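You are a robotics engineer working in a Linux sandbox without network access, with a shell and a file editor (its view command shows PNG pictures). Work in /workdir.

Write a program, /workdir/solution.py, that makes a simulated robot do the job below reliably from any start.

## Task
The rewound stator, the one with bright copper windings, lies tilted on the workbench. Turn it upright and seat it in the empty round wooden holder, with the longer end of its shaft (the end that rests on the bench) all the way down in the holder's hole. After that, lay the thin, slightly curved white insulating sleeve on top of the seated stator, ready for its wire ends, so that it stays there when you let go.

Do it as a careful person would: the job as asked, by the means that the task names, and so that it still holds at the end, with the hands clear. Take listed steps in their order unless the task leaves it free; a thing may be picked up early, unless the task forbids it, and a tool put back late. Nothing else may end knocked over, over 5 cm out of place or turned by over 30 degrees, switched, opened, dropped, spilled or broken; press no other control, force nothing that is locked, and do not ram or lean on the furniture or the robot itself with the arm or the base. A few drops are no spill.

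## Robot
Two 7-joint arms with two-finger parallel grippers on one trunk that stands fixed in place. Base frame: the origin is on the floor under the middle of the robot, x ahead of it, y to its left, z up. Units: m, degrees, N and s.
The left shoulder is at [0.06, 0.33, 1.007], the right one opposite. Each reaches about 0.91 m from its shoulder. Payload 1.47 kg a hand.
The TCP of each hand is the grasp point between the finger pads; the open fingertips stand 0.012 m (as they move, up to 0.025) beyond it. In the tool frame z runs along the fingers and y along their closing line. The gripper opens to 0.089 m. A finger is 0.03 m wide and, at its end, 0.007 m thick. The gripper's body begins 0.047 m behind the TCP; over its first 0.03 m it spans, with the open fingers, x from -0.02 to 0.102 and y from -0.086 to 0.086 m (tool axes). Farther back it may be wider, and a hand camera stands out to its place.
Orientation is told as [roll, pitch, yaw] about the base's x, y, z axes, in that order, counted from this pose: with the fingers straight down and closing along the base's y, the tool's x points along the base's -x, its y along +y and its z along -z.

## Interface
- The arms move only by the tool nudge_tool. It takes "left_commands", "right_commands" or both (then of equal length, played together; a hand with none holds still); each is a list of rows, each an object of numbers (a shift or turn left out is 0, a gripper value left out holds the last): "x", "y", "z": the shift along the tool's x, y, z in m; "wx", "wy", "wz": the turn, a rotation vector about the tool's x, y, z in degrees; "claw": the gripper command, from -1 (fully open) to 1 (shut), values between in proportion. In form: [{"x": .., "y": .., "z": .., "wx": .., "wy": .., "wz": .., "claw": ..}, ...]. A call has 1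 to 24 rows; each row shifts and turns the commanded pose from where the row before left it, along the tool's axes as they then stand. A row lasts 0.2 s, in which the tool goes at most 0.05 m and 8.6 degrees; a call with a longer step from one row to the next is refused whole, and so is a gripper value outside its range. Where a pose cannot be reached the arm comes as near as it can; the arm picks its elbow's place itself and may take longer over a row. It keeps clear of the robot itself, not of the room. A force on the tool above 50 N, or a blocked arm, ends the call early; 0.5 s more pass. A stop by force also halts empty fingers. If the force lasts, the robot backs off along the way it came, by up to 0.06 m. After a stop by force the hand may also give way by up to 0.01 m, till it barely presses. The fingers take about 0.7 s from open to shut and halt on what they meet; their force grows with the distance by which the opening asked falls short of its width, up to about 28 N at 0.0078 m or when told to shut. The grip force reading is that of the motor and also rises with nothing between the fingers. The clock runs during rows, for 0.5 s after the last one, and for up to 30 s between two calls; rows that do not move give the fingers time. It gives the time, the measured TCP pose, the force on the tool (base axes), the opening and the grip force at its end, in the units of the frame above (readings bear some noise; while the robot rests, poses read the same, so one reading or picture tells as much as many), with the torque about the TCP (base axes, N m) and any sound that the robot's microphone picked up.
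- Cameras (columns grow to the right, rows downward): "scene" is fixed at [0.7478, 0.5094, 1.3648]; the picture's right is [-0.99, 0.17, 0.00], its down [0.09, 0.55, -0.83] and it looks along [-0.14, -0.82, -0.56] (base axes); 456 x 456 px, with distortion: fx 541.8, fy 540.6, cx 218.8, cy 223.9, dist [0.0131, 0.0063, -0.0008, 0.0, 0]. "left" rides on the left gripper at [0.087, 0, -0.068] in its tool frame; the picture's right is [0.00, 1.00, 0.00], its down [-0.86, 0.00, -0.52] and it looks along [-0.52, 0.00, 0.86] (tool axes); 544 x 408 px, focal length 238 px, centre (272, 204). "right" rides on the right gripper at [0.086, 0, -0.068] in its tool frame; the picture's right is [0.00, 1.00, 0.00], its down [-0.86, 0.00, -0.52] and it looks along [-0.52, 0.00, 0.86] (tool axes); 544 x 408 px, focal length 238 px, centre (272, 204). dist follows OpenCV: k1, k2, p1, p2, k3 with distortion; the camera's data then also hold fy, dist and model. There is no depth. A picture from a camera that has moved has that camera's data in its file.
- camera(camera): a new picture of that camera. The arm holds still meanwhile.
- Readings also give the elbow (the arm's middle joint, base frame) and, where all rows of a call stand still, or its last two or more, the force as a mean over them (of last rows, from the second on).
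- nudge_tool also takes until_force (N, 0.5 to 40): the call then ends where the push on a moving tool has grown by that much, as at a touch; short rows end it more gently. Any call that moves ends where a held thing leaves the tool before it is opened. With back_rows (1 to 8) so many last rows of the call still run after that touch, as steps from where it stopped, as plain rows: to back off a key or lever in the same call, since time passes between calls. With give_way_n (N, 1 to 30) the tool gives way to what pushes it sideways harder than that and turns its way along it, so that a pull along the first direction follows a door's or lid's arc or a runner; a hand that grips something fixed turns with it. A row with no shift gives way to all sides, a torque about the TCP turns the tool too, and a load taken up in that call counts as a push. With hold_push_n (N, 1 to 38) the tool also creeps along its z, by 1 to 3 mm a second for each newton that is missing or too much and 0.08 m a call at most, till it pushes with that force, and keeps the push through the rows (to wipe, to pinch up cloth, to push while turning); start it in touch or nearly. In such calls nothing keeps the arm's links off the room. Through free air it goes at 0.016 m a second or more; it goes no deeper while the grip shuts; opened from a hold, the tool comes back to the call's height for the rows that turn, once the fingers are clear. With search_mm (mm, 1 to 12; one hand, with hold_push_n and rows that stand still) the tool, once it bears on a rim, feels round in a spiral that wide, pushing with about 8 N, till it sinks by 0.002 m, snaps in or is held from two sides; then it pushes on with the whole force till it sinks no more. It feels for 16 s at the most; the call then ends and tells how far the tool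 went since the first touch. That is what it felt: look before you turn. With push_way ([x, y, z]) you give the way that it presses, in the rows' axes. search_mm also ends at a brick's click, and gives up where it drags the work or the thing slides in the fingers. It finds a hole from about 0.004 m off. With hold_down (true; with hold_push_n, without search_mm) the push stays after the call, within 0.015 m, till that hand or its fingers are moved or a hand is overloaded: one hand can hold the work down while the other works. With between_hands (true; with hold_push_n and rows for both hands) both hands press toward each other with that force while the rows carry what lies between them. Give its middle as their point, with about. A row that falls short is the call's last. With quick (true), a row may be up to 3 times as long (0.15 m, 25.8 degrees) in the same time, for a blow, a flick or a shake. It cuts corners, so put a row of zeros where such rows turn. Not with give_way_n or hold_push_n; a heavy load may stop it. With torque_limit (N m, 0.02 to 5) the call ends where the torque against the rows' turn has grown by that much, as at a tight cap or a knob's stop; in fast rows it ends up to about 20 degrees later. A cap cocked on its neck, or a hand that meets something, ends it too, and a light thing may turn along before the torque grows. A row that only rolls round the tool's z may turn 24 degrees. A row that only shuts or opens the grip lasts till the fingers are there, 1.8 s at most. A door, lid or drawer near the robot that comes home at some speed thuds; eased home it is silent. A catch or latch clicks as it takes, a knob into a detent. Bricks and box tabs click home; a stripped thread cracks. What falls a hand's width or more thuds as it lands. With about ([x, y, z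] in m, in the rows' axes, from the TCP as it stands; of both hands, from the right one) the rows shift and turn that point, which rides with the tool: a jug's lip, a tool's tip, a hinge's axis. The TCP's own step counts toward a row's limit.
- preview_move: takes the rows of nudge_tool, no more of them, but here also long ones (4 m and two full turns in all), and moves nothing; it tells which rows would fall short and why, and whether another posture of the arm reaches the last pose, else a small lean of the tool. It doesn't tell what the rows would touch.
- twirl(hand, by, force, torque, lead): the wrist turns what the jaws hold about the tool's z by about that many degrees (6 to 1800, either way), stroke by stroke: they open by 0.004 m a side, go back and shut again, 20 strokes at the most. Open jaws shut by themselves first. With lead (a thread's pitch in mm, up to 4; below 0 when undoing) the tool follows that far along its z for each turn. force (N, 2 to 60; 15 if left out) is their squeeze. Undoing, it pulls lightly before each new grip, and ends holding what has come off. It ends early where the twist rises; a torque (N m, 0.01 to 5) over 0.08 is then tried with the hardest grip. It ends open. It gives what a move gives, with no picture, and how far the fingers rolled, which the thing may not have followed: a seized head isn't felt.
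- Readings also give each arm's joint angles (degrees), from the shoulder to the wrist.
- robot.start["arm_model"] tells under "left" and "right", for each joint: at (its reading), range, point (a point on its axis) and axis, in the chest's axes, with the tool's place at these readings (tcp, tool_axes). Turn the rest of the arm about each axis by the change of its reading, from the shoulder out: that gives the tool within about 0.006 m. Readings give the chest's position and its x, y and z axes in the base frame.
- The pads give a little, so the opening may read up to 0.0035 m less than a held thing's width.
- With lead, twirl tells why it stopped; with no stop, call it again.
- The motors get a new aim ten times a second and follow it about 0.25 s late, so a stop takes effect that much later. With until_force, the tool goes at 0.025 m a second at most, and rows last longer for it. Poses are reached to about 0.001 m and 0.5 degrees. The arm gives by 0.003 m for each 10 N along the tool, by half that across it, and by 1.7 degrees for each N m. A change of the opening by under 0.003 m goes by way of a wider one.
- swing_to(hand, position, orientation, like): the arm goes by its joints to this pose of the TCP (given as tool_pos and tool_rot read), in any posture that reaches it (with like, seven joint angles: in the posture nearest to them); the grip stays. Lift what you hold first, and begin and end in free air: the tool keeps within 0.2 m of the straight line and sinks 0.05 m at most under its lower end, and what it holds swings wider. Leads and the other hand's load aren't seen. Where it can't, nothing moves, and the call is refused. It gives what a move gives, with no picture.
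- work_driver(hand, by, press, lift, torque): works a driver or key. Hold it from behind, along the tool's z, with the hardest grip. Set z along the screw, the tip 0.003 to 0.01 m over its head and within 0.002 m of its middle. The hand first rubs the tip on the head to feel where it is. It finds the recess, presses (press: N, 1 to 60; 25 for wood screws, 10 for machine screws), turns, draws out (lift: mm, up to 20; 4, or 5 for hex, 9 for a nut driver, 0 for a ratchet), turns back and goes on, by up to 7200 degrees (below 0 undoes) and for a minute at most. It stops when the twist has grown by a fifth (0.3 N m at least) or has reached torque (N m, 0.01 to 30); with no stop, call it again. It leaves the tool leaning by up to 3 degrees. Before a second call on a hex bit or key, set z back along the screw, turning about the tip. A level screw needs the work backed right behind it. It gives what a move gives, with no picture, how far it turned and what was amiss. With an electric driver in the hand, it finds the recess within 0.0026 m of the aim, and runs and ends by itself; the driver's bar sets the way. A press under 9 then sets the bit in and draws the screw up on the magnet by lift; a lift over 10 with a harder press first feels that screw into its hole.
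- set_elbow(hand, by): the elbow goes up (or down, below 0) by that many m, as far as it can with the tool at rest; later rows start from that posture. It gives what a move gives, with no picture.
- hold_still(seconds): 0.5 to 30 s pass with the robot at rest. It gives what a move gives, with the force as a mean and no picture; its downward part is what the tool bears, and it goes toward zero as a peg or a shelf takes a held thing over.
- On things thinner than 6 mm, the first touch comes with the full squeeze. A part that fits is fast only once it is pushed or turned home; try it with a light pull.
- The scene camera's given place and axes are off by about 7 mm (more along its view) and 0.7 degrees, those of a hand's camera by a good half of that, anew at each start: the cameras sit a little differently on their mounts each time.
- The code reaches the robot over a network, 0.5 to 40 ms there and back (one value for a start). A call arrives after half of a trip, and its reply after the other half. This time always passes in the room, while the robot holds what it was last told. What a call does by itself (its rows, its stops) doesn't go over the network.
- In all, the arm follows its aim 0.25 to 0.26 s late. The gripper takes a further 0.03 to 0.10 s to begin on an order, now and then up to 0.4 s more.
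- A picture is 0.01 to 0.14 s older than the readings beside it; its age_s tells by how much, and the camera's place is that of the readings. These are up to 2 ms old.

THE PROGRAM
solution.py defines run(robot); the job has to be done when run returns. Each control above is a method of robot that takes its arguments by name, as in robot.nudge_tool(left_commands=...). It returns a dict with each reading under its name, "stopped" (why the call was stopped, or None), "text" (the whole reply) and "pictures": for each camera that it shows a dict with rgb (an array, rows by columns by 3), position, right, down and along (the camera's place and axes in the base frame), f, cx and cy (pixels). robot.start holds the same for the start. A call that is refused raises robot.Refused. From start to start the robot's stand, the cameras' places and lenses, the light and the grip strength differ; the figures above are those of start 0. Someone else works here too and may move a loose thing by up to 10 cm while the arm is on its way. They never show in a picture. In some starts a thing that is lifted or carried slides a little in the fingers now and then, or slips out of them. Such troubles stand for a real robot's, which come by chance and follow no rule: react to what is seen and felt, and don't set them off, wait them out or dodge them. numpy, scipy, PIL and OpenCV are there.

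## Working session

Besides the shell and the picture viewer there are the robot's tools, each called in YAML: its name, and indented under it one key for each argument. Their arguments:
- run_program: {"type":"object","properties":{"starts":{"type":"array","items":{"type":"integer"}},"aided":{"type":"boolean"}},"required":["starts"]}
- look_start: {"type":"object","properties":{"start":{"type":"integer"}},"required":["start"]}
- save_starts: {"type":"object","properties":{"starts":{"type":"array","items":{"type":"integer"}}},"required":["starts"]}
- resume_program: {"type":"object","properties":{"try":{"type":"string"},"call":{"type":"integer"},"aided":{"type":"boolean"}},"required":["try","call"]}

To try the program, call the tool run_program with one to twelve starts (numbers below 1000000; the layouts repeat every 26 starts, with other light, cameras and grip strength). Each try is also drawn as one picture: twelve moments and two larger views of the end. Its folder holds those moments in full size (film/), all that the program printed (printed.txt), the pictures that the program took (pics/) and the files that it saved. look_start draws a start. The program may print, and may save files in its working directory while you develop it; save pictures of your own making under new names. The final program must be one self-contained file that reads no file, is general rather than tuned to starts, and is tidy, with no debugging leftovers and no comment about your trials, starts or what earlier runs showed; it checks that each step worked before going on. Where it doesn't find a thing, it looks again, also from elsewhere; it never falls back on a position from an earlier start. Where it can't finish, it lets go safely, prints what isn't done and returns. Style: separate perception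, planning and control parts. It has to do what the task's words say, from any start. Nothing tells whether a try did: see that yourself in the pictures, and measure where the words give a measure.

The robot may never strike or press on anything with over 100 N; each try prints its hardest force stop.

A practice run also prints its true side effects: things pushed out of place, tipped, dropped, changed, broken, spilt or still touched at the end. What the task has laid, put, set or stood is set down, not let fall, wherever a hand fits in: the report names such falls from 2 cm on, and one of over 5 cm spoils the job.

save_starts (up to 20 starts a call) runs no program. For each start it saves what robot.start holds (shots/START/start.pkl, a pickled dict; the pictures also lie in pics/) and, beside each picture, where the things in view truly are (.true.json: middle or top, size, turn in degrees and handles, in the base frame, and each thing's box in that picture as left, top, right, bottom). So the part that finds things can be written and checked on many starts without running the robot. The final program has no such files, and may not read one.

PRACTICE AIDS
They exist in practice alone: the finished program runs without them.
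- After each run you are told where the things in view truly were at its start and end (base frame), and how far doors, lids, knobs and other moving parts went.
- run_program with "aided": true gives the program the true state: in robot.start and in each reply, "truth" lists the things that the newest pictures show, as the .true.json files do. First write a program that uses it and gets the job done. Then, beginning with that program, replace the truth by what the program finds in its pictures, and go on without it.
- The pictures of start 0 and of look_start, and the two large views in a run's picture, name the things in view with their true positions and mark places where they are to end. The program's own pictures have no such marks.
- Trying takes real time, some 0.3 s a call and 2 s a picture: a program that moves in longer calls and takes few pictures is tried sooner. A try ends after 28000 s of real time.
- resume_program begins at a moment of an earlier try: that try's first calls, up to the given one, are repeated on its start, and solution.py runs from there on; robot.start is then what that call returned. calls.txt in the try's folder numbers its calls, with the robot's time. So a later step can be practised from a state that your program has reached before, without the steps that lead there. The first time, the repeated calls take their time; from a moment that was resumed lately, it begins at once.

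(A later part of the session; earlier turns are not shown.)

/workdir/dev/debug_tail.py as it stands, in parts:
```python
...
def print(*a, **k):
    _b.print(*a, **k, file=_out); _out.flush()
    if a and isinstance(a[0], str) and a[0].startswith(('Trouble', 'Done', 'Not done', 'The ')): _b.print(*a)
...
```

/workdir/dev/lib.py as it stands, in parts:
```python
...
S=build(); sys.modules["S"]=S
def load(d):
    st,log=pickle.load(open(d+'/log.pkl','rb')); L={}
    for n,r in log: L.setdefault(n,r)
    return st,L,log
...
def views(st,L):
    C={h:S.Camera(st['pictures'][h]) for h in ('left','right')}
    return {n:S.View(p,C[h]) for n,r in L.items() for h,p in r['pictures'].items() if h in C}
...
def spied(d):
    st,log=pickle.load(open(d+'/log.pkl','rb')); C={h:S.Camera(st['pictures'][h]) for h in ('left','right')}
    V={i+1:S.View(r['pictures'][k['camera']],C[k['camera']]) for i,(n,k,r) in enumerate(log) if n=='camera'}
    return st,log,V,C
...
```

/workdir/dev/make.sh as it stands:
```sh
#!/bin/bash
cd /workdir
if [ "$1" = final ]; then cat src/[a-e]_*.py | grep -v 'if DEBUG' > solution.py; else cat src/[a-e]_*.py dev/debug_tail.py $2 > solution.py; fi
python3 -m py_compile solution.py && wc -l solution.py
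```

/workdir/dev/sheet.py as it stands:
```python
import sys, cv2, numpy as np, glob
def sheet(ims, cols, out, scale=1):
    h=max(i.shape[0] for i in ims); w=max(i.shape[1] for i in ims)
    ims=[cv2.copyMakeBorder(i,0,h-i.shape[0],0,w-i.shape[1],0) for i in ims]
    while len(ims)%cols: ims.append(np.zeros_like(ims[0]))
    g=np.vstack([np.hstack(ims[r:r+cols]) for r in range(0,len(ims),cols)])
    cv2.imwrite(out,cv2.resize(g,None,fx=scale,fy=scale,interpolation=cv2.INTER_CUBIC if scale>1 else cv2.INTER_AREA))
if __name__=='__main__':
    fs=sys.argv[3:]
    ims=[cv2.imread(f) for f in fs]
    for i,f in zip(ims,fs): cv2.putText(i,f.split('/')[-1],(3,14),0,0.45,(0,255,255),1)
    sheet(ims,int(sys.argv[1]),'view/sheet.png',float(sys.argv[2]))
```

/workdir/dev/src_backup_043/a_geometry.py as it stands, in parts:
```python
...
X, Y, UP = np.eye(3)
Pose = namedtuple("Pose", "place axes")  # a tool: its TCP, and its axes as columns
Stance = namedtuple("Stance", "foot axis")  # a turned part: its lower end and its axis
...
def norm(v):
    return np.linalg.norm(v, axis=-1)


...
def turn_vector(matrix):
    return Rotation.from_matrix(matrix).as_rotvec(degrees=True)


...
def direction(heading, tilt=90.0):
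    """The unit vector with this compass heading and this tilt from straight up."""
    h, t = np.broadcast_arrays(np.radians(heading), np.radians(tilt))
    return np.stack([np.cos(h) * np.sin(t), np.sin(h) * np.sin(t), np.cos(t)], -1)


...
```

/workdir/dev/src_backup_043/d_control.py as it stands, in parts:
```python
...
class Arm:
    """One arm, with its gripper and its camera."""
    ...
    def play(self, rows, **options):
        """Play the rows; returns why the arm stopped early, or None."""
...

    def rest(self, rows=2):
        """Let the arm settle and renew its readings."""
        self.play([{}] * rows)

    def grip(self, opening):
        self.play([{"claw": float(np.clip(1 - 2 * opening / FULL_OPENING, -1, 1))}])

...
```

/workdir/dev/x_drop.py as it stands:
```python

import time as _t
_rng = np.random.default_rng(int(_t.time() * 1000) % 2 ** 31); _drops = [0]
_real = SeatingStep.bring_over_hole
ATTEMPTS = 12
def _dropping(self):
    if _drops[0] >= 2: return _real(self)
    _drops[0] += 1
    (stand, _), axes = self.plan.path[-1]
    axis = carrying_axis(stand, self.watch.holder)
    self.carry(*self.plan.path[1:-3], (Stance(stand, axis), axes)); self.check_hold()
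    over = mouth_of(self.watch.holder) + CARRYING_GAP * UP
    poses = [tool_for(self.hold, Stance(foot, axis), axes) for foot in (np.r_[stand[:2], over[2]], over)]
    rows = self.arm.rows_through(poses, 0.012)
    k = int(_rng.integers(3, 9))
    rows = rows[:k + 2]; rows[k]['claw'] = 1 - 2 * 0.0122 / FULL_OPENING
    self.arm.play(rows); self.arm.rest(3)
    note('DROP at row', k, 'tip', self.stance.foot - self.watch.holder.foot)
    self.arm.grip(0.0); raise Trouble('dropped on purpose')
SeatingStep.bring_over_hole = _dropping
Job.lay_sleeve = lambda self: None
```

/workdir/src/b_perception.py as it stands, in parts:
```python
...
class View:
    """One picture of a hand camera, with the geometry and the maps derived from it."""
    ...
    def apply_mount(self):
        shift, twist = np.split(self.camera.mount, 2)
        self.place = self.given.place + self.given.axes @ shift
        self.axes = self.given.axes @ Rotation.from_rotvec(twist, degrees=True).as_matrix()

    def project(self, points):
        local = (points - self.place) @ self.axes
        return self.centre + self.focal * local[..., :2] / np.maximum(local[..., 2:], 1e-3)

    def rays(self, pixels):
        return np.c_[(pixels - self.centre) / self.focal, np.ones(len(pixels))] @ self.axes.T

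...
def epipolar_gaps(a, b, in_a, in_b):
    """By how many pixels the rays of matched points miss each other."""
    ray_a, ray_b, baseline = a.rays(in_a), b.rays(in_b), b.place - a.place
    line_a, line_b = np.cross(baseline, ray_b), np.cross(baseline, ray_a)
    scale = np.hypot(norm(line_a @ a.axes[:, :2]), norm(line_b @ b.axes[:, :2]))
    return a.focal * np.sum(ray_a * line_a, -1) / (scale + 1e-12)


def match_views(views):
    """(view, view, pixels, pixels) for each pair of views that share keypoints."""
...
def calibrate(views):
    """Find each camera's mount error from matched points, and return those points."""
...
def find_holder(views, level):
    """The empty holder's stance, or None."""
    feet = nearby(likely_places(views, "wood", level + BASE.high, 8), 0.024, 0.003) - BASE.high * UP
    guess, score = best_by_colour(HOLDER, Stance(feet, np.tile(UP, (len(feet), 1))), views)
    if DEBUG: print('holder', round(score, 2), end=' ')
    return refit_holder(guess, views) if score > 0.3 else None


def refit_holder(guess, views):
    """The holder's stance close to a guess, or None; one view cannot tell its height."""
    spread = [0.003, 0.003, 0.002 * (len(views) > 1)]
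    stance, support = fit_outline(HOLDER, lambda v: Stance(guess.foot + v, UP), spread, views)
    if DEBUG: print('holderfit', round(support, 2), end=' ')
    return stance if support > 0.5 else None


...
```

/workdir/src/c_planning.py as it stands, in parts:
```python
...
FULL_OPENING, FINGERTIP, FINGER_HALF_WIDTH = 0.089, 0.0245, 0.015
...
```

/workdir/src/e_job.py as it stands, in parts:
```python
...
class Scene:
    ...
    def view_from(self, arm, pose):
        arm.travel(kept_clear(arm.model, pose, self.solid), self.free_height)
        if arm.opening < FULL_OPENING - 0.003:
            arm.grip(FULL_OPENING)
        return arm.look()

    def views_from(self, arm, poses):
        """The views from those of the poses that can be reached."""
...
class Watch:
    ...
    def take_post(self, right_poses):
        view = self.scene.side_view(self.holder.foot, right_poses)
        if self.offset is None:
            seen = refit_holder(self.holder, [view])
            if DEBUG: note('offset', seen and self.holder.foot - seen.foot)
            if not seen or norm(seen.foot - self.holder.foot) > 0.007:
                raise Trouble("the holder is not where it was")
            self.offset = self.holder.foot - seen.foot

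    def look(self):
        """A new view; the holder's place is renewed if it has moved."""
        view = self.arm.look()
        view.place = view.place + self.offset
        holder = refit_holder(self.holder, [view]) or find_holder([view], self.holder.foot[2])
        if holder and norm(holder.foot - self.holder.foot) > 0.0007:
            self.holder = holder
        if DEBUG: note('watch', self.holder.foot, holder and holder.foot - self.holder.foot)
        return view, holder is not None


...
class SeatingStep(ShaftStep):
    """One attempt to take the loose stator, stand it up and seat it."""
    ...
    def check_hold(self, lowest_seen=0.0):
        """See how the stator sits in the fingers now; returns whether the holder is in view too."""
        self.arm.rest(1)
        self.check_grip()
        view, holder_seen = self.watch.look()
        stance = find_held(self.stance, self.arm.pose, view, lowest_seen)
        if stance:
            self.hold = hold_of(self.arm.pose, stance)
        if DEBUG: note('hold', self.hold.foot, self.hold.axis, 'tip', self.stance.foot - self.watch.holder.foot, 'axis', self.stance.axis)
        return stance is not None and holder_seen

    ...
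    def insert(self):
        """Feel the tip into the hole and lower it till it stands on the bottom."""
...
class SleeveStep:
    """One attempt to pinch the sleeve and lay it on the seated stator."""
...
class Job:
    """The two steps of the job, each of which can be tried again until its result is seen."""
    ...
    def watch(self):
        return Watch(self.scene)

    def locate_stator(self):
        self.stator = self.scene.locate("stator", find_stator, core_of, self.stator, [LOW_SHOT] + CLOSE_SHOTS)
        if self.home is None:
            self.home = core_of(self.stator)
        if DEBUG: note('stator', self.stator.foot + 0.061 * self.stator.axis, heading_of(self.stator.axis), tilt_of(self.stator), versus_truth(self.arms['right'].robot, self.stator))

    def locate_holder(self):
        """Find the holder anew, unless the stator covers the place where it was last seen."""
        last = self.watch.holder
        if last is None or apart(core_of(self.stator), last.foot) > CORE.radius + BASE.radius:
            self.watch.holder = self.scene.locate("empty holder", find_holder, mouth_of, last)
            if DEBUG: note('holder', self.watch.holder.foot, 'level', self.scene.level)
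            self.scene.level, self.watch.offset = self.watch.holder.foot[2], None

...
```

```bash
cd /workdir; cat > dev/t44.py <<'E'
from lib import *
from scipy.optimize import least_squares
S.DEBUG=False
for d in sys.argv[1:]:
    st,log,V,C=spied('runs/'+d); vs=list(V.values())[:10]; ks=list(V)
    p=log[ks[0]-1][2]['pictures']['left']; print(d,[k for k in p],p['f'],p['cx'],p['cy'],st['pictures']['right']['f'])
    S.calibrate(vs); pairs=S.match_views(vs); cams=[C['left'],C['right']]; usual=np.repeat([0.004,0.4],3)
    base=[(v.place.copy(),v.axes.copy()) for v in vs]
    def res(e):
        for c,x in zip(cams,e[:12].reshape(2,6)): c.mount=x*usual
        for v,x in zip(vs,e[12:].reshape(-1,6)):
            v.apply_mount(); v.place=v.place+x[:3]*0.001; v.axes=S.Rotation.from_rotvec(x[3:]*0.1,degrees=True).as_matrix()@v.axes
        return np.concatenate([S.epipolar_gaps(*p) for p in pairs]+[0.3*e])
    e0=np.r_[np.concatenate([c.mount/usual for c in cams]),np.zeros(60)]
    r0=res(e0); e=least_squares(res,e0,loss='cauchy',f_scale=0.4,ftol=1e-5).x; r=res(e)
    print('mad',np.median(np.abs(r0[:-72])).round(3),np.median(np.abs(r[:-72])).round(3))
    print((e[:12]*np.tile(usual*[1e3,1e3,1e3,1,1,1],2))); print(e[12:].reshape(-1,6)*[1,1,1,.1,.1,.1])
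    h=S.find_holder(vs[8:10],0.76); print('holder',h.foot*1000)
E
OMP_NUM_THREADS=1 python3 dev/t44.py 046_start127 046_start124 046_start123
```

```text
046_start127 ['position', 'right', 'down', 'along', 'f', 'cx', 'cy', 'age_s', 'rgb'] 238.4 272.0 204.0 238.4
mad 0.366 0.301
[-1.32  0.44  7.95 -0.13  0.2   0.06 -1.03  2.58  1.45  0.28  0.17  0.42]
[[ 0.    0.12 -0.23 -0.01 -0.01 -0.03]
 [-0.06 -0.04  0.03  0.    0.01  0.03]
 [-0.11  0.34  0.48  0.01 -0.04 -0.05]
 [ 0.22 -1.04 -0.08 -0.01 -0.16  0.05]
 [ 0.19 -0.22  0.44  0.04  0.03  0.01]
 [-0.24  0.04  0.22 -0.08  0.02 -0.02]
 [-0.25 -0.1   0.09 -0.    0.01 -0.01]
 [-0.18  0.13 -0.09  0.    0.01  0.  ]
 [ 0.24  0.08 -0.22  0.03  0.02  0.  ]
 [ 0.17  0.33 -0.71  0.03 -0.01  0.01]]
holder [ 725.13 -111.18  760.35]
046_start124 ['position', 'right', 'down', 'along', 'f', 'cx', 'cy', 'age_s', 'rgb'] 238.4 272.0 204.0 238.4
mad 0.38 0.357
[-0.25 -1.04  2.53  0.16 -0.    0.5   0.07  0.3   0.32 -0.02 -0.34 -0.05]
[[ 0.17  0.16  0.07 -0.06 -0.05 -0.04]
 [-0.07  0.03 -0.27  0.05 -0.02  0.04]
 [ 0.33  0.06  0.11 -0.01  0.03  0.01]
 [ 0.15 -0.37 -0.01  0.04  0.04 -0.02]
 [ 0.05  0.55 -0.15 -0.01  0.   -0.01]
 [-0.21  0.06  1.18 -0.01  0.17 -0.03]
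 [-0.14 -0.42  0.02  0.03  0.02  0.01]
 [ 0.14 -0.   -0.   -0.   -0.06  0.04]
 [ 0.16 -0.19 -0.28  0.   -0.    0.01]
 [-0.75  0.13 -0.18 -0.01 -0.22 -0.  ]]
holder [ 725.83 -111.31  759.2 ]
046_start123 ['position', 'right', 'down', 'along', 'f', 'cx', 'cy', 'age_s', 'rgb'] 238.4 272.0 204.0 238.4
mad 0.3 0.289
[ 3.06 -4.31 -0.44 -0.   -0.17 -0.07 -1.67  0.1  -6.92 -0.2  -0.08  0.02]
[[ 0.1  -0.13  0.02  0.01 -0.01 -0.  ]
 [-0.03 -0.05 -0.01  0.   -0.    0.01]
 [ 0.11 -0.07 -0.16  0.01 -0.03 -0.01]
 [ 0.13  0.    0.03  0.01  0.03 -0.03]
 [-0.02 -0.1  -0.1   0.01  0.01 -0.01]
 [-0.08 -0.13  0.12 -0.02  0.12 -0.01]
 [ 0.01 -0.02 -0.25 -0.   -0.    0.02]
 [-0.14 -0.02  0.09  0.03 -0.12  0.02]
 [-0.3  -0.04 -0.01 -0.    0.02  0.  ]
 [ 0.22  0.71  0.28 -0.07 -0.02 -0.  ]]
holder [ 776.3  -110.02  758.34]
```

```bash
cd /workdir; cat > dev/t45.py <<'E'
from lib import *
def pose(r,h):
    axes = S.Rotation.from_euler("xyz", r[h+"_tool_rot"], degrees=True).as_matrix() @ S.FINGERS_DOWN
    return S.Pose(np.array(r[h+'_tool_pos']),axes)
for d in sys.argv[1:]:
    st,log=pickle.load(open('runs/'+d+'/log.pkl','rb')); n=0
    print(d)
    for i,(name,k,r) in enumerate(log):
        if name!='camera': continue
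        h=k['camera']; p=r['pictures'][h]; t=pose(log[i-1][2],h)
        A=np.array([p['right'],p['down'],p['along']]).T
        loc=(np.array(p['position'])-t.place)@t.axes; rot=S.turn_vector(t.axes.T@A)
        nxt=next((x[2] for x in log[i+1:] if x[0]!='camera'),None)
        print(n,h,log[i-1][0],len(log[i-1][1].get(h+'_commands',[])),'until' if 'until_force' in log[i-1][1] else '',loc*1000,rot,[x for x in r if x not in('pictures',)][:4] if n==0 else '')
        n+=1
        if n>11: break
E
OMP_NUM_THREADS=1 python3 dev/t45.py 046_start127 046_start124
```

```text
046_start127
0 left nudge_tool 2  [ 86.47  -0.55 -68.55] [-24.49 -24.39  87.55] ['stopped', 'text', 'taken']
1 left nudge_tool 2  [ 86.26  -0.35 -68.49] [-24.47 -24.33  87.61] 
2 right nudge_tool 2  [ 86.5    0.22 -68.65] [-24.46 -24.45  87.59] 
3 right nudge_tool 2  [ 86.5    0.04 -68.57] [-24.37 -24.51  87.55] 
4 right nudge_tool 2  [ 86.94   0.04 -68.45] [-24.49 -24.49  87.57] 
5 right nudge_tool 3 until [ 87.25  -0.09 -68.28] [-24.42 -24.45  87.56] 
6 right nudge_tool 2 until [ 86.9    0.04 -68.63] [-24.39 -24.44  87.53] 
7 right nudge_tool 2 until [ 86.36   0.2  -68.57] [-24.5  -24.46  87.6 ] 
8 right nudge_tool 2 until [ 86.9   -0.04 -68.35] [-24.53 -24.39  87.62] 
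9 right nudge_tool 2 until [ 86.3    0.05 -68.71] [-24.42 -24.45  87.55] 
10 left nudge_tool 2 until [ 86.61   0.37 -68.36] [-24.45 -24.47  87.57] 
11 right nudge_tool 3 until [ 86.13  -0.13 -68.61] [-24.44 -24.42  87.56] 
046_start124
0 left nudge_tool 2  [ 87.03   0.32 -68.28] [-24.44 -24.34  87.59] ['stopped', 'text', 'taken']
1 left nudge_tool 2  [ 87.27  -0.1  -68.09] [-24.41 -24.26  87.63] 
2 right nudge_tool 2  [ 87.69   0.19 -68.34] [-24.49 -24.34  87.68] 
3 right nudge_tool 2  [ 86.68   1.19 -68.12] [-24.44 -24.5   87.59] 
4 right nudge_tool 2  [ 87.56   0.34 -68.09] [-24.55 -24.36  87.61] 
5 right nudge_tool 3 until [ 87.27   0.23 -67.38] [-24.46 -24.37  87.55] 
6 right nudge_tool 2 until [ 87.71   0.15 -67.48] [-24.54 -24.34  87.6 ] 
7 right nudge_tool 3 until [ 87.32   0.33 -68.18] [-24.51 -24.37  87.65] 
8 right nudge_tool 2 until [ 87.21   0.12 -67.69] [-24.5 -24.4  87.6] 
9 right nudge_tool 2 until [ 87.38   0.53 -67.94] [-24.47 -24.41  87.57] 
10 left nudge_tool 2 until [ 85.94   0.65 -67.78] [-24.48 -24.47  87.59] 
11 right nudge_tool 4 until [ 86.91   0.35 -68.46] [-24.4  -24.4   87.64] 
```

```bash
cd /workdir; head -c 600 dev/x_creep.py; cat > dev/x_settle.py <<'E'

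def _look(self):
    self.robot.camera(camera=self.hand); self.rest(1)
    self.robot.camera(camera=self.hand); self.rest(8)
    return View(self.robot.camera(camera=self.hand)["pictures"][self.hand], self.camera)
Arm.look = _look
def _seat(self):
    self.locate_stator(); self.locate_holder(); self.watch.take_post([])
Job.seat_stator = _seat
Job.lay_sleeve = lambda self: None
Job.clear_hands = lambda self: None
E
dev/make.sh x dev/x_settle.py
```

```text
ATTEMPTS = 4
_todo = [84, 72, 84, 72]; SLANTS = (84,)
def _probing(self):
    global SLANTS
    self.watch.take_post(self.plan.poses); self.take(); s = _todo.pop(0); SLANTS = tuple(_todo[:1])
    try:
        for i in (0, 3, 6, 8, 10, 12, 14, 16, 18, 20):
            self.arm.move(*(tool_for(self.hold, *p) for p in self.plan.path[max(i - 1 - (i < 7), 0):i + 1]), step=0.012); self.arm.rest(3)
            r = self.arm.robot.camera(camera='left'); t = [t for t in r['truth'] if t['name'] == 'rewound stator']
            tool = self.arm.pose; t = t[0] if t else None
            loc = t and (np.arr1759 solution.py
```

run_program:
  starts: [127,124]
  aided: true

```text
start 127: the program ran to its end; ended at 120 s after 88 calls; force stops 0; side effects: none; picture: runs/047_start127/film.png
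truly, at the start (base frame, m): rewound stator middle [0.718, -0.234, 0.799], turned 98.0 degrees; right stator holder hole top [0.725, -0.11, 0.766], turned -90.0 degrees; curved glass sleeve middle [0.689, -0.001, 0.762]; paper press lever middle [0.756, 0.15, 0.813], turned to -0.0 degrees (shut 0.0, open 31.0); slot paper middle [0.712, 0.151, 0.76], turned -2.0 degrees; slot paper middle [0.741, 0.058, 0.76], turned -122.0 degrees; rusty screw middle [0.756, 0.116, 0.762], turned -30.0 degrees; taped mixer shell middle [0.73, 0.301, 0.805], turned -90.0 degrees; slot paper press middle [0.791, 0.157, 0.793], turned -90.0 degrees; slot paper middle [0.772, 0.094, 0.76], turned -102.0 degrees; slot paper middle [0.776, 0.089, 0.761], turned -102.0 degrees; red wire stripper middle [0.759, 0.22, 0.765], turned -142.0 degrees; wooden stator holder middle [0.725, -0.11, 0.785], turned -90.0 degrees; red wire stripper handle middle [0.78, 0.209, 0.764], turned to 0.0 degrees (shut 10.0, open -14.0); steel screw middle [0.784, -0.026, 0.762], turned 154.0 degrees; small rubber foot middle [0.791, -0.021, 0.764], turned -90.0 degrees
truly, at the end (base frame, m): rewound stator middle [0.718, -0.234, 0.799], turned 98.0 degrees; right stator holder hole top [0.725, -0.11, 0.766], turned -90.0 degrees; curved glass sleeve middle [0.689, -0.001, 0.762]; wooden stator holder middle [0.725, -0.11, 0.785], turned -90.0 degrees; slot paper middle [0.741, 0.058, 0.76], turned -122.0 degrees; paper press lever middle [0.756, 0.15, 0.813], turned to -0.0 degrees (shut 0.0, open 31.0); steel screw middle [0.784, -0.026, 0.762], turned 154.0 degrees; steel screw middle [0.784, -0.036, 0.762], turned -172.0 degrees; brass screw middle [0.784, -0.048, 0.762], turned 57.0 degrees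; small rubber foot middle [0.791, -0.021, 0.764], turned -90.0 degrees; slot paper middle [0.712, 0.151, 0.76], turned -2.0 degrees; rusty screw middle [0.756, 0.116, 0.762], turned -30.0 degrees; brass screw middle [0.795, -0.043, 0.762], turned 55.0 degrees; slot paper middle [0.772, 0.094, 0.76], turned -102.0 degrees; slot paper middle [0.776, 0.089, 0.761], turned -102.0 degrees; slot paper middle [0.804, -0.001, 0.76], turned -52.0 degrees
truly, parts that move: paper press lever turns from 0 (shut) to 31 (open) degrees: -0 at the start, -0 to -0 on the way, -0 at the end; red wire stripper handle turns from 10 (shut) to -14 (open) degrees: 0 at the start, 0 to 0 on the way, 0 at the end; grey motor shaft turns from 0 (shut) to 360 (open) degrees: 0.1 at the start, 0.1 to 0.1 on the way, 0.1 at the end; combination pliers handle turns from -1 (shut) to 28 (open) degrees: -0 at the start, -0 to -0 on the way, -0 at the end; fan stand spindle turns from 0 (shut) to 360 (open) degrees: -0 at the start, -0 to -0 on the way, -0 at the end; speed switch stem turns from 0 (shut) to 135 (open) degrees: 0 at the start, 0 to 0 on the way, 0 at the end
Done: the stator is seated and the sleeve lies on top of it.

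start 124: the program ran to its end; ended at 117 s after 88 calls; force stops 0; side effects: none; picture: runs/047_start124/film.png
truly, at the start (base frame, m): rewound stator middle [0.718, -0.234, 0.799], turned 98.0 degrees; right stator holder hole top [0.725, -0.11, 0.766], turned -90.0 degrees; curved glass sleeve middle [0.689, -0.001, 0.762]; paper press lever middle [0.756, 0.15, 0.813], turned to -0.0 degrees (shut 0.0, open 31.0); slot paper middle [0.712, 0.151, 0.76], turned -2.0 degrees; slot paper middle [0.741, 0.058, 0.76], turned -122.0 degrees; rusty screw middle [0.756, 0.116, 0.762], turned -30.0 degrees; taped mixer shell middle [0.73, 0.301, 0.805], turned -90.0 degrees; slot paper press middle [0.791, 0.157, 0.793], turned -90.0 degrees; slot paper middle [0.772, 0.094, 0.76], turned -102.0 degrees; slot paper middle [0.776, 0.089, 0.761], turned -102.0 degrees; red wire stripper middle [0.759, 0.22, 0.765], turned -142.0 degrees; wooden stator holder middle [0.725, -0.11, 0.785], turned -90.0 degrees; red wire stripper handle middle [0.78, 0.209, 0.764], turned to 0.0 degrees (shut 10.0, open -14.0); steel screw middle [0.784, -0.026, 0.762], turned 154.0 degrees; small rubber foot middle [0.791, -0.021, 0.764], turned -90.0 degrees
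truly, at the end (base frame, m): rewound stator middle [0.718, -0.234, 0.799], turned 98.0 degrees; right stator holder hole top [0.725, -0.11, 0.766], turned -90.0 degrees; curved glass sleeve middle [0.689, -0.001, 0.762]; wooden stator holder middle [0.725, -0.11, 0.785], turned -90.0 degrees; slot paper middle [0.741, 0.058, 0.76], turned -122.0 degrees; paper press lever middle [0.756, 0.15, 0.813], turned to -0.0 degrees (shut 0.0, open 31.0); steel screw middle [0.784, -0.026, 0.762], turned 154.0 degrees; steel screw middle [0.784, -0.036, 0.762], turned -172.0 degrees; brass screw middle [0.784, -0.048, 0.762], turned 57.0 degrees; small rubber foot middle [0.791, -0.021, 0.764], turned -90.0 degrees; slot paper middle [0.712, 0.151, 0.76], turned -2.0 degrees; rusty screw middle [0.756, 0.116, 0.762], turned -30.0 degrees; brass screw middle [0.795, -0.043, 0.762], turned 55.0 degrees; slot paper middle [0.772, 0.094, 0.76], turned -102.0 degrees; slot paper middle [0.776, 0.089, 0.761], turned -102.0 degrees; slot paper middle [0.804, -0.001, 0.76], turned -52.0 degrees
truly, parts that move: paper press lever turns from 0 (shut) to 31 (open) degrees: -0 at the start, -0 to -0 on the way, -0 at the end; red wire stripper handle turns from 10 (shut) to -14 (open) degrees: 0 at the start, 0 to 0 on the way, 0 at the end; combination pliers handle turns from -1 (shut) to 28 (open) degrees: -0 at the start, -0 to -0 on the way, -0 at the end; grey motor shaft turns from 0 (shut) to 360 (open) degrees: 0.1 at the start, 0.1 to 0.1 on the way, 0.1 at the end; fan stand spindle turns from 0 (shut) to 360 (open) degrees: -0 at the start, -0 to -0 on the way, -0 at the end; speed switch stem turns from 0 (shut) to 135 (open) degrees: 0 at the start, 0 to 0 on the way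, 0 at the end
Done: the stator is seated and the sleeve lies on top of it.
```

```bash
cd /workdir; cat > dev/t46.py <<'E'
from lib import *
S.DEBUG=False
for d in sys.argv[1:]:
    st,log,V,C=spied('runs/'+d); vs=list(V.values()); print(d,len(vs))
    for i in range(0,len(vs),3):
        a,b,c=vs[i:i+3]; out=[]
        for u in (a,b):
            g=[cv2.cvtColor(x.rgb,cv2.COLOR_RGB2GRAY).astype(np.float32)[20:220,100:444] for x in (u,c)]
            M=np.eye(2,3,dtype=np.float32); cv2.findTransformECC(g[0],g[1],M,cv2.MOTION_TRANSLATION)
            pt=u.place+u.rays(np.array([[272.,120]]))[0]*0.3
            pred=c.project(pt)-u.project(pt)
            out.append('dp %s dr %s img %s pred %s'%((c.place-u.place)*1000,S.turn_vector(u.axes.T@c.axes),M[:,2],pred))
        print(i//3,*out,sep=' | ')
    for j in range(3):
        for c in C.values(): c.mount=np.zeros(6)
        s=vs[j::3]; S.calibrate(s[:10]); gaps=np.concatenate([S.epipolar_gaps(*p) for p in S.match_views(s[:10])]); s[10].apply_mount()
        h=S.find_holder(s[8:10],0.76); print(j,'mad %.3f'%np.median(np.abs(gaps)),h.foot*1000,(h.foot-S.refit_holder(h,[s[10]]).foot)*1000,C['right'].mount*[1e3,1e3,1e3,1,1,1])
E
OMP_NUM_THREADS=1 python3 dev/t46.py 047_start127 047_start124
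```

```text
047_start127 33
0 | dp [0.  0.  0.1] dr [-0. -0.  0.] img [0.02 0.01] pred [0.02 0.02] | dp [0. 0. 0.] dr [-0.  0.  0.] img [-0.01 -0.02] pred [-0.   -0.01]
1 | dp [0. 0. 0.] dr [-0.01  0.01 -0.  ] img [ 0.   -0.07] pred [-0.02 -0.04] | dp [0. 0. 0.] dr [ 0.  0. -0.] img [ 0.01 -0.03] pred [0. 0.]
2 | dp [ 0.   1.1 -0.1] dr [ 0.02  0.01 -0.03] img [0.55 0.23] pred [0.87 0.14] | dp [-0.1 -0.1  0.1] dr [ 0.   -0.    0.01] img [-0.03  0.01] pred [-0.07 -0.05]
3 | dp [ 0.1 -0.1  0. ] dr [-0.  0.  0.] img [-0.09 -0.05] pred [-0.1  -0.04] | dp [0. 0. 0.] dr [-0.   -0.   -0.01] img [0.03 0.03] pred [ 0.01 -0.01]
4 | dp [-0.1  0.1  0.2] dr [ 0.01 -0.01 -0.01] img [0.09 0.06] pred [0.12 0.14] | dp [0.  0.  0.1] dr [ 0. -0.  0.] img [0.01 0.01] pred [0.01 0.07]
5 | dp [ 0.  -0.2  0.2] dr [0.02 0.   0.02] img [-0.09  0.18] pred [-0.2   0.22] | dp [ 0.   0.  -0.1] dr [-0.   -0.   -0.01] img [ 0.   -0.03] pred [ 0.02 -0.08]
6 | dp [ 0.  -0.1  0.2] dr [0.02 0.   0.  ] img [-0.13  0.55] pred [-0.1   0.19] | dp [0. 0. 0.] dr [-0.01 -0.   -0.  ] img [-0.02 -0.09] pred [ 0.   -0.03]
7 | dp [ 0.   0.  -0.2] dr [ 0.   -0.01  0.01] img [0.12 0.04] pred [ 0.01 -0.05] | dp [0. 0. 0.] dr [ 0. -0. -0.] img [-0.01  0.05] pred [0.   0.01]
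8 | dp [0.  0.  0.1] dr [-0.01  0.    0.  ] img [0.18 0.07] pred [-0.01  0.03] | dp [0.  0.  0.1] dr [ 0. -0. -0.] img [-0.    0.03] pred [0.01 0.08]
9 | dp [ 0.  -0.1  0.2] dr [0.01 0.   0.01] img [-0.12  0.03] pred [-0.09  0.07] | dp [0.1 0.  0. ] dr [-0.01  0.   -0.  ] img [ 0.01 -0.04] pred [-0.03  0.04]
10 | dp [0.  0.  0.1] dr [0.01 0.   0.01] img [-0.01  0.05] pred [-0.08  0.04] | dp [0. 0. 0.] dr [-0.  0. -0.] img [-0.03 -0.01] pred [-0.01  0.  ]
0 mad 0.346 [ 724.87 -110.79  759.68] [ 0.48 -1.25  0.  ] [-1.65  3.53  2.33  0.45  0.12  0.15]
1 mad 0.307 [ 725.05 -110.74  759.49] [ 0.17 -1.29  0.  ] [-1.52  3.13  2.79  0.39  0.08  0.24]
2 mad 0.308 [ 724.9  -110.69  759.28] [ 0.14 -1.04  0.  ] [-1.65  3.42  2.76  0.42  0.09  0.23]
047_start124 33
0 | dp [ 0.1 -0.1 -0.2] dr [-0.01 -0.    0.01] img [-0.03 -0.04] pred [-0.07 -0.  ] | dp [0. 0. 0.] dr [ 0.01 -0.    0.  ] img [0.02 0.04] pred [0.   0.04]
1 | dp [0.1 0.1 0.1] dr [ 0.    0.01 -0.03] img [ 0.11 -0.06] pred [ 0.12 -0.03] | dp [ 0.   0.  -0.1] dr [-0.01  0.    0.01] img [-0.03 -0.01] pred [-0.07 -0.05]
2 | dp [ 0.   0.  -0.1] dr [-0.01  0.    0.  ] img [ 0.03 -0.03] pred [-0.01 -0.05] | dp [-0.1  0.   0. ] dr [0. 0. 0.] img [-0. -0.] pred [ 0.01 -0.08]
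3 | dp [ 0.1 -0.2  0. ] dr [-0.01 -0.    0.01] img [-0.04 -0.09] pred [-0.14 -0.15] | dp [0. 0. 0.] dr [-0. -0. -0.] img [0.02 0.  ] pred [0.02 0.  ]
4 | dp [0.  0.1 0. ] dr [ 0. -0. -0.] img [ 0.06 -0.02] pred [0.08 0.01] | dp [0. 0. 0.] dr [-0.01 -0.   -0.  ] img [-0.01 -0.03] pred [ 0.01 -0.03]
5 | dp [ 0.1  0.  -0.1] dr [0.01 0.01 0.  ] img [-0.06 -0.03] pred [-0.04 -0.02] | dp [ 0.  -0.1  0. ] dr [0.01 0.   0.  ] img [-0.03  0.02] pred [-0.1   0.03]
6 | dp [-0.1 -0.2  0. ] dr [-0.01  0.01  0.02] img [-0.17 -0.11] pred [-0.2  -0.13] | dp [0. 0. 0.] dr [-0.  0.  0.] img [-0.03 -0.01] pred [-0.   -0.01]
7 | dp [ 0.   0.3 -0.1] dr [ 0.    0.02 -0.02] img [0.31 0.07] pred [0.19 0.02] | dp [0.  0.  0.1] dr [ 0.01  0.   -0.  ] img [0.02 0.01] pred [0.   0.06]
8 | dp [-0.1 -0.1  0. ] dr [-0.01 -0.    0.  ] img [-0.02 -0.09] pred [-0.05 -0.11] | dp [0. 0. 0.] dr [ 0. -0. -0.] img [-0.    0.01] pred [0. 0.]
9 | dp [0. 0. 0.] dr [ 0.    0.01 -0.  ] img [-0.07 -0.08] pred [-0.03  0.01] | dp [0.1 0.  0. ] dr [0. 0. 0.] img [-0.    0.03] pred [-0.02  0.07]
10 | dp [-0.1  0.   0.1] dr [ 0.   -0.   -0.01] img [-0.05  0.05] pred [-0.02 -0.04] | dp [ 0.   0.  -0.1] dr [-0. -0. -0.] img [ 0.02 -0.04] pred [ 0.07 -0.03]
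0 mad 0.364 [ 725.25 -110.77  759.75] [0.6  0.11 0.  ] [-0.26  0.56  0.3  -0.04 -0.4  -0.11]
1 mad 0.367 [ 725.55 -110.94  759.94] [ 0.56 -0.37  0.  ] [-0.11  0.28  0.21 -0.05 -0.41 -0.1 ]
2 mad 0.371 [ 725.72 -110.96  759.78] [ 0.69 -0.59  0.  ] [ 0.02  0.13  0.22 -0.05 -0.41 -0.08]
```

```bash
cd /workdir; cat > dev/e10.py <<'E'
import sys; sys.path.insert(0,'dev'); from ed import *
sub(J,"""            arm.grip(FULL_OPENING)
        return arm.look()
""","""            arm.grip(FULL_OPENING)
        arm.settle()
        return arm.look()
""")
sub(D,'''    def rest(self, rows=2):
        """Let the arm settle and renew its readings."""
        self.play([{}] * rows)
''','''    def settle(self):
        """Let the arm come to rest, so that a picture agrees with the readings, and renew those."""
        self.play([{}])
''')
sub(J,"        self.arm.rest(1)\n","        self.arm.settle()\n")
sub(J,"norm(seen.foot - self.holder.foot) > 0.007:","norm(seen.foot - self.holder.foot) > 0.010:")
sub(J,"norm(holder.foot - self.holder.foot) > 0.0007:","norm(holder.foot - self.holder.foot) > 0.001:")
E
python3 dev/e10.py; grep -n 'rest(' src/*; sed -i 's/self.arm.rest(3)/self.arm.play([{}] * 3)/' dev/x_drop.py; grep -l 'rest(' dev/x_*; dev/make.sh; cat dev/x_lean.py
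```

```text
dev/x_creep.py
dev/x_flip.py
dev/x_lean.py
dev/x_settle.py
dev/x_sleeve.py
1749 solution.py

import time as _t
_rng = np.random.default_rng(int(_t.time() * 1000) % 2 ** 31); _drops = [0]
_lay = SleeveStep.lay; ATTEMPTS = 4
def _leaning(self):
    if _drops[0] >= 1: return _lay(self)
    _drops[0] += 1
    solid = np.concatenate([STATOR.surface(self.stator)]); options = []
    want = _rng.uniform(20, 130); r = _rng.uniform(0.072, 0.075)
    start = carrying_pose(self.arm.model, self.pinch.pose, self.stator)
    for h, flip, bank, pitch in product(range(0, 180, 10), (0, 180), (0, 7), (0, 10, 20, 30)):
        point = holder_under(self.stator).foot + r * direction(h) + 0.0135 * UP
        pose = pinch_pose(self.arm.model, point, h + flip, pitch, bank)
        if all(clearance(raised(pose, z), RELEASE_OPENING, solid) > 0.0005 for z in (0, .03, .06)) and norm(turn_vector(pose.axes @ start.axes.T)) < 130:
            options.append((abs(h - want) / 20 + abs(pitch - self.pinch.pitch) / 10, [pose], pose))
    pose = easiest(self.arm.model, options, 'no leaning place')
    self.carry_over(pose); self.arm.move(raised(pose, 0.007), step=0.005, until_force=6)
    self.arm.grip(RELEASE_OPENING); self.arm.rest(3)
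    note('LEANT', self.arm.pose.place - self.stator.foot)
    self.arm.move(raised(self.arm.pose, 0.08), step=0.008)
    self.arm.grip(0.0); raise Trouble('laid aside on purpose')
SleeveStep.lay = _leaning
_loc = Job.locate_sleeve
def _located(self):
    try: _loc(self)
    finally:
        T = [t['centre'] for n, k, r in self.arms['right'].robot.log if n == 'camera' for t in r.get('truth') or [] if 'sleeve' in t['name']]
        note('SLEEVE', self.sleeve and self.sleeve.middle - self.seated.foot, self.sleeve and (round(self.sleeve.heading), self.sleeve.slope), 'true', T and np.array(T[-1]) - self.seated.foot)
Job.locate_sleeve = _located
```

```bash
cd /workdir; sed -i 's/self.arm.rest(\([0-9]\))/self.arm.play([{}] * \1)/; s/self.rest(\([0-9]\))/self.play([{}] * \1)/' dev/x_lean.py dev/x_flip.py dev/x_sleeve.py dev/x_settle.py; cat > dev/x_moved.py <<'E'

import time as _t, os as _os
_rng = np.random.default_rng(int(_t.time() * 1000) % 2 ** 31 + _os.getpid()); _done = set()
def _shift(name, headings=(0, 360)):
    if name in _done: return np.zeros(3)
    _done.add(name); s = _rng.uniform(0.03, 0.10) * direction(_rng.uniform(*headings))
    print('The belief of', name, 'is shifted by', np.round(s * 1000).tolist()); return s
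_late = _rng.random() < 0.6
_lh = Job.locate_holder
def _locate_holder(self):
    _lh(self)
    if 'stator' not in _done:
        self.stator = Stance(self.stator.foot + _shift('stator', (-150, 20)) * [0.6, 1, 1], self.stator.axis)
    elif not _late:
        self.watch.holder = Stance(self.watch.holder.foot + _shift('holder early', (0, 180)) * [0.6, 1, 1], UP)
Job.locate_holder = _locate_holder
_boh = SeatingStep.bring_over_hole
def _bring(self):
    if _late: self.watch.holder = Stance(self.watch.holder.foot + _shift('holder late'), UP)
    _boh(self)
SeatingStep.bring_over_hole = _bring
_ls = Job.locate_sleeve
def _locate_sleeve(self):
    _ls(self); self.sleeve = self.sleeve._replace(middle=self.sleeve.middle + _shift('sleeve', (100, 260)))
Job.locate_sleeve = _locate_sleeve
_lay = SleeveStep.lay
def _laying(self):
    self.stator = Stance(self.stator.foot + _shift('seated', (90, 330)), UP); _lay(self)
SleeveStep.lay = _laying
E
dev/make.sh x dev/x_moved.py
```

```text
1778 solution.py
```

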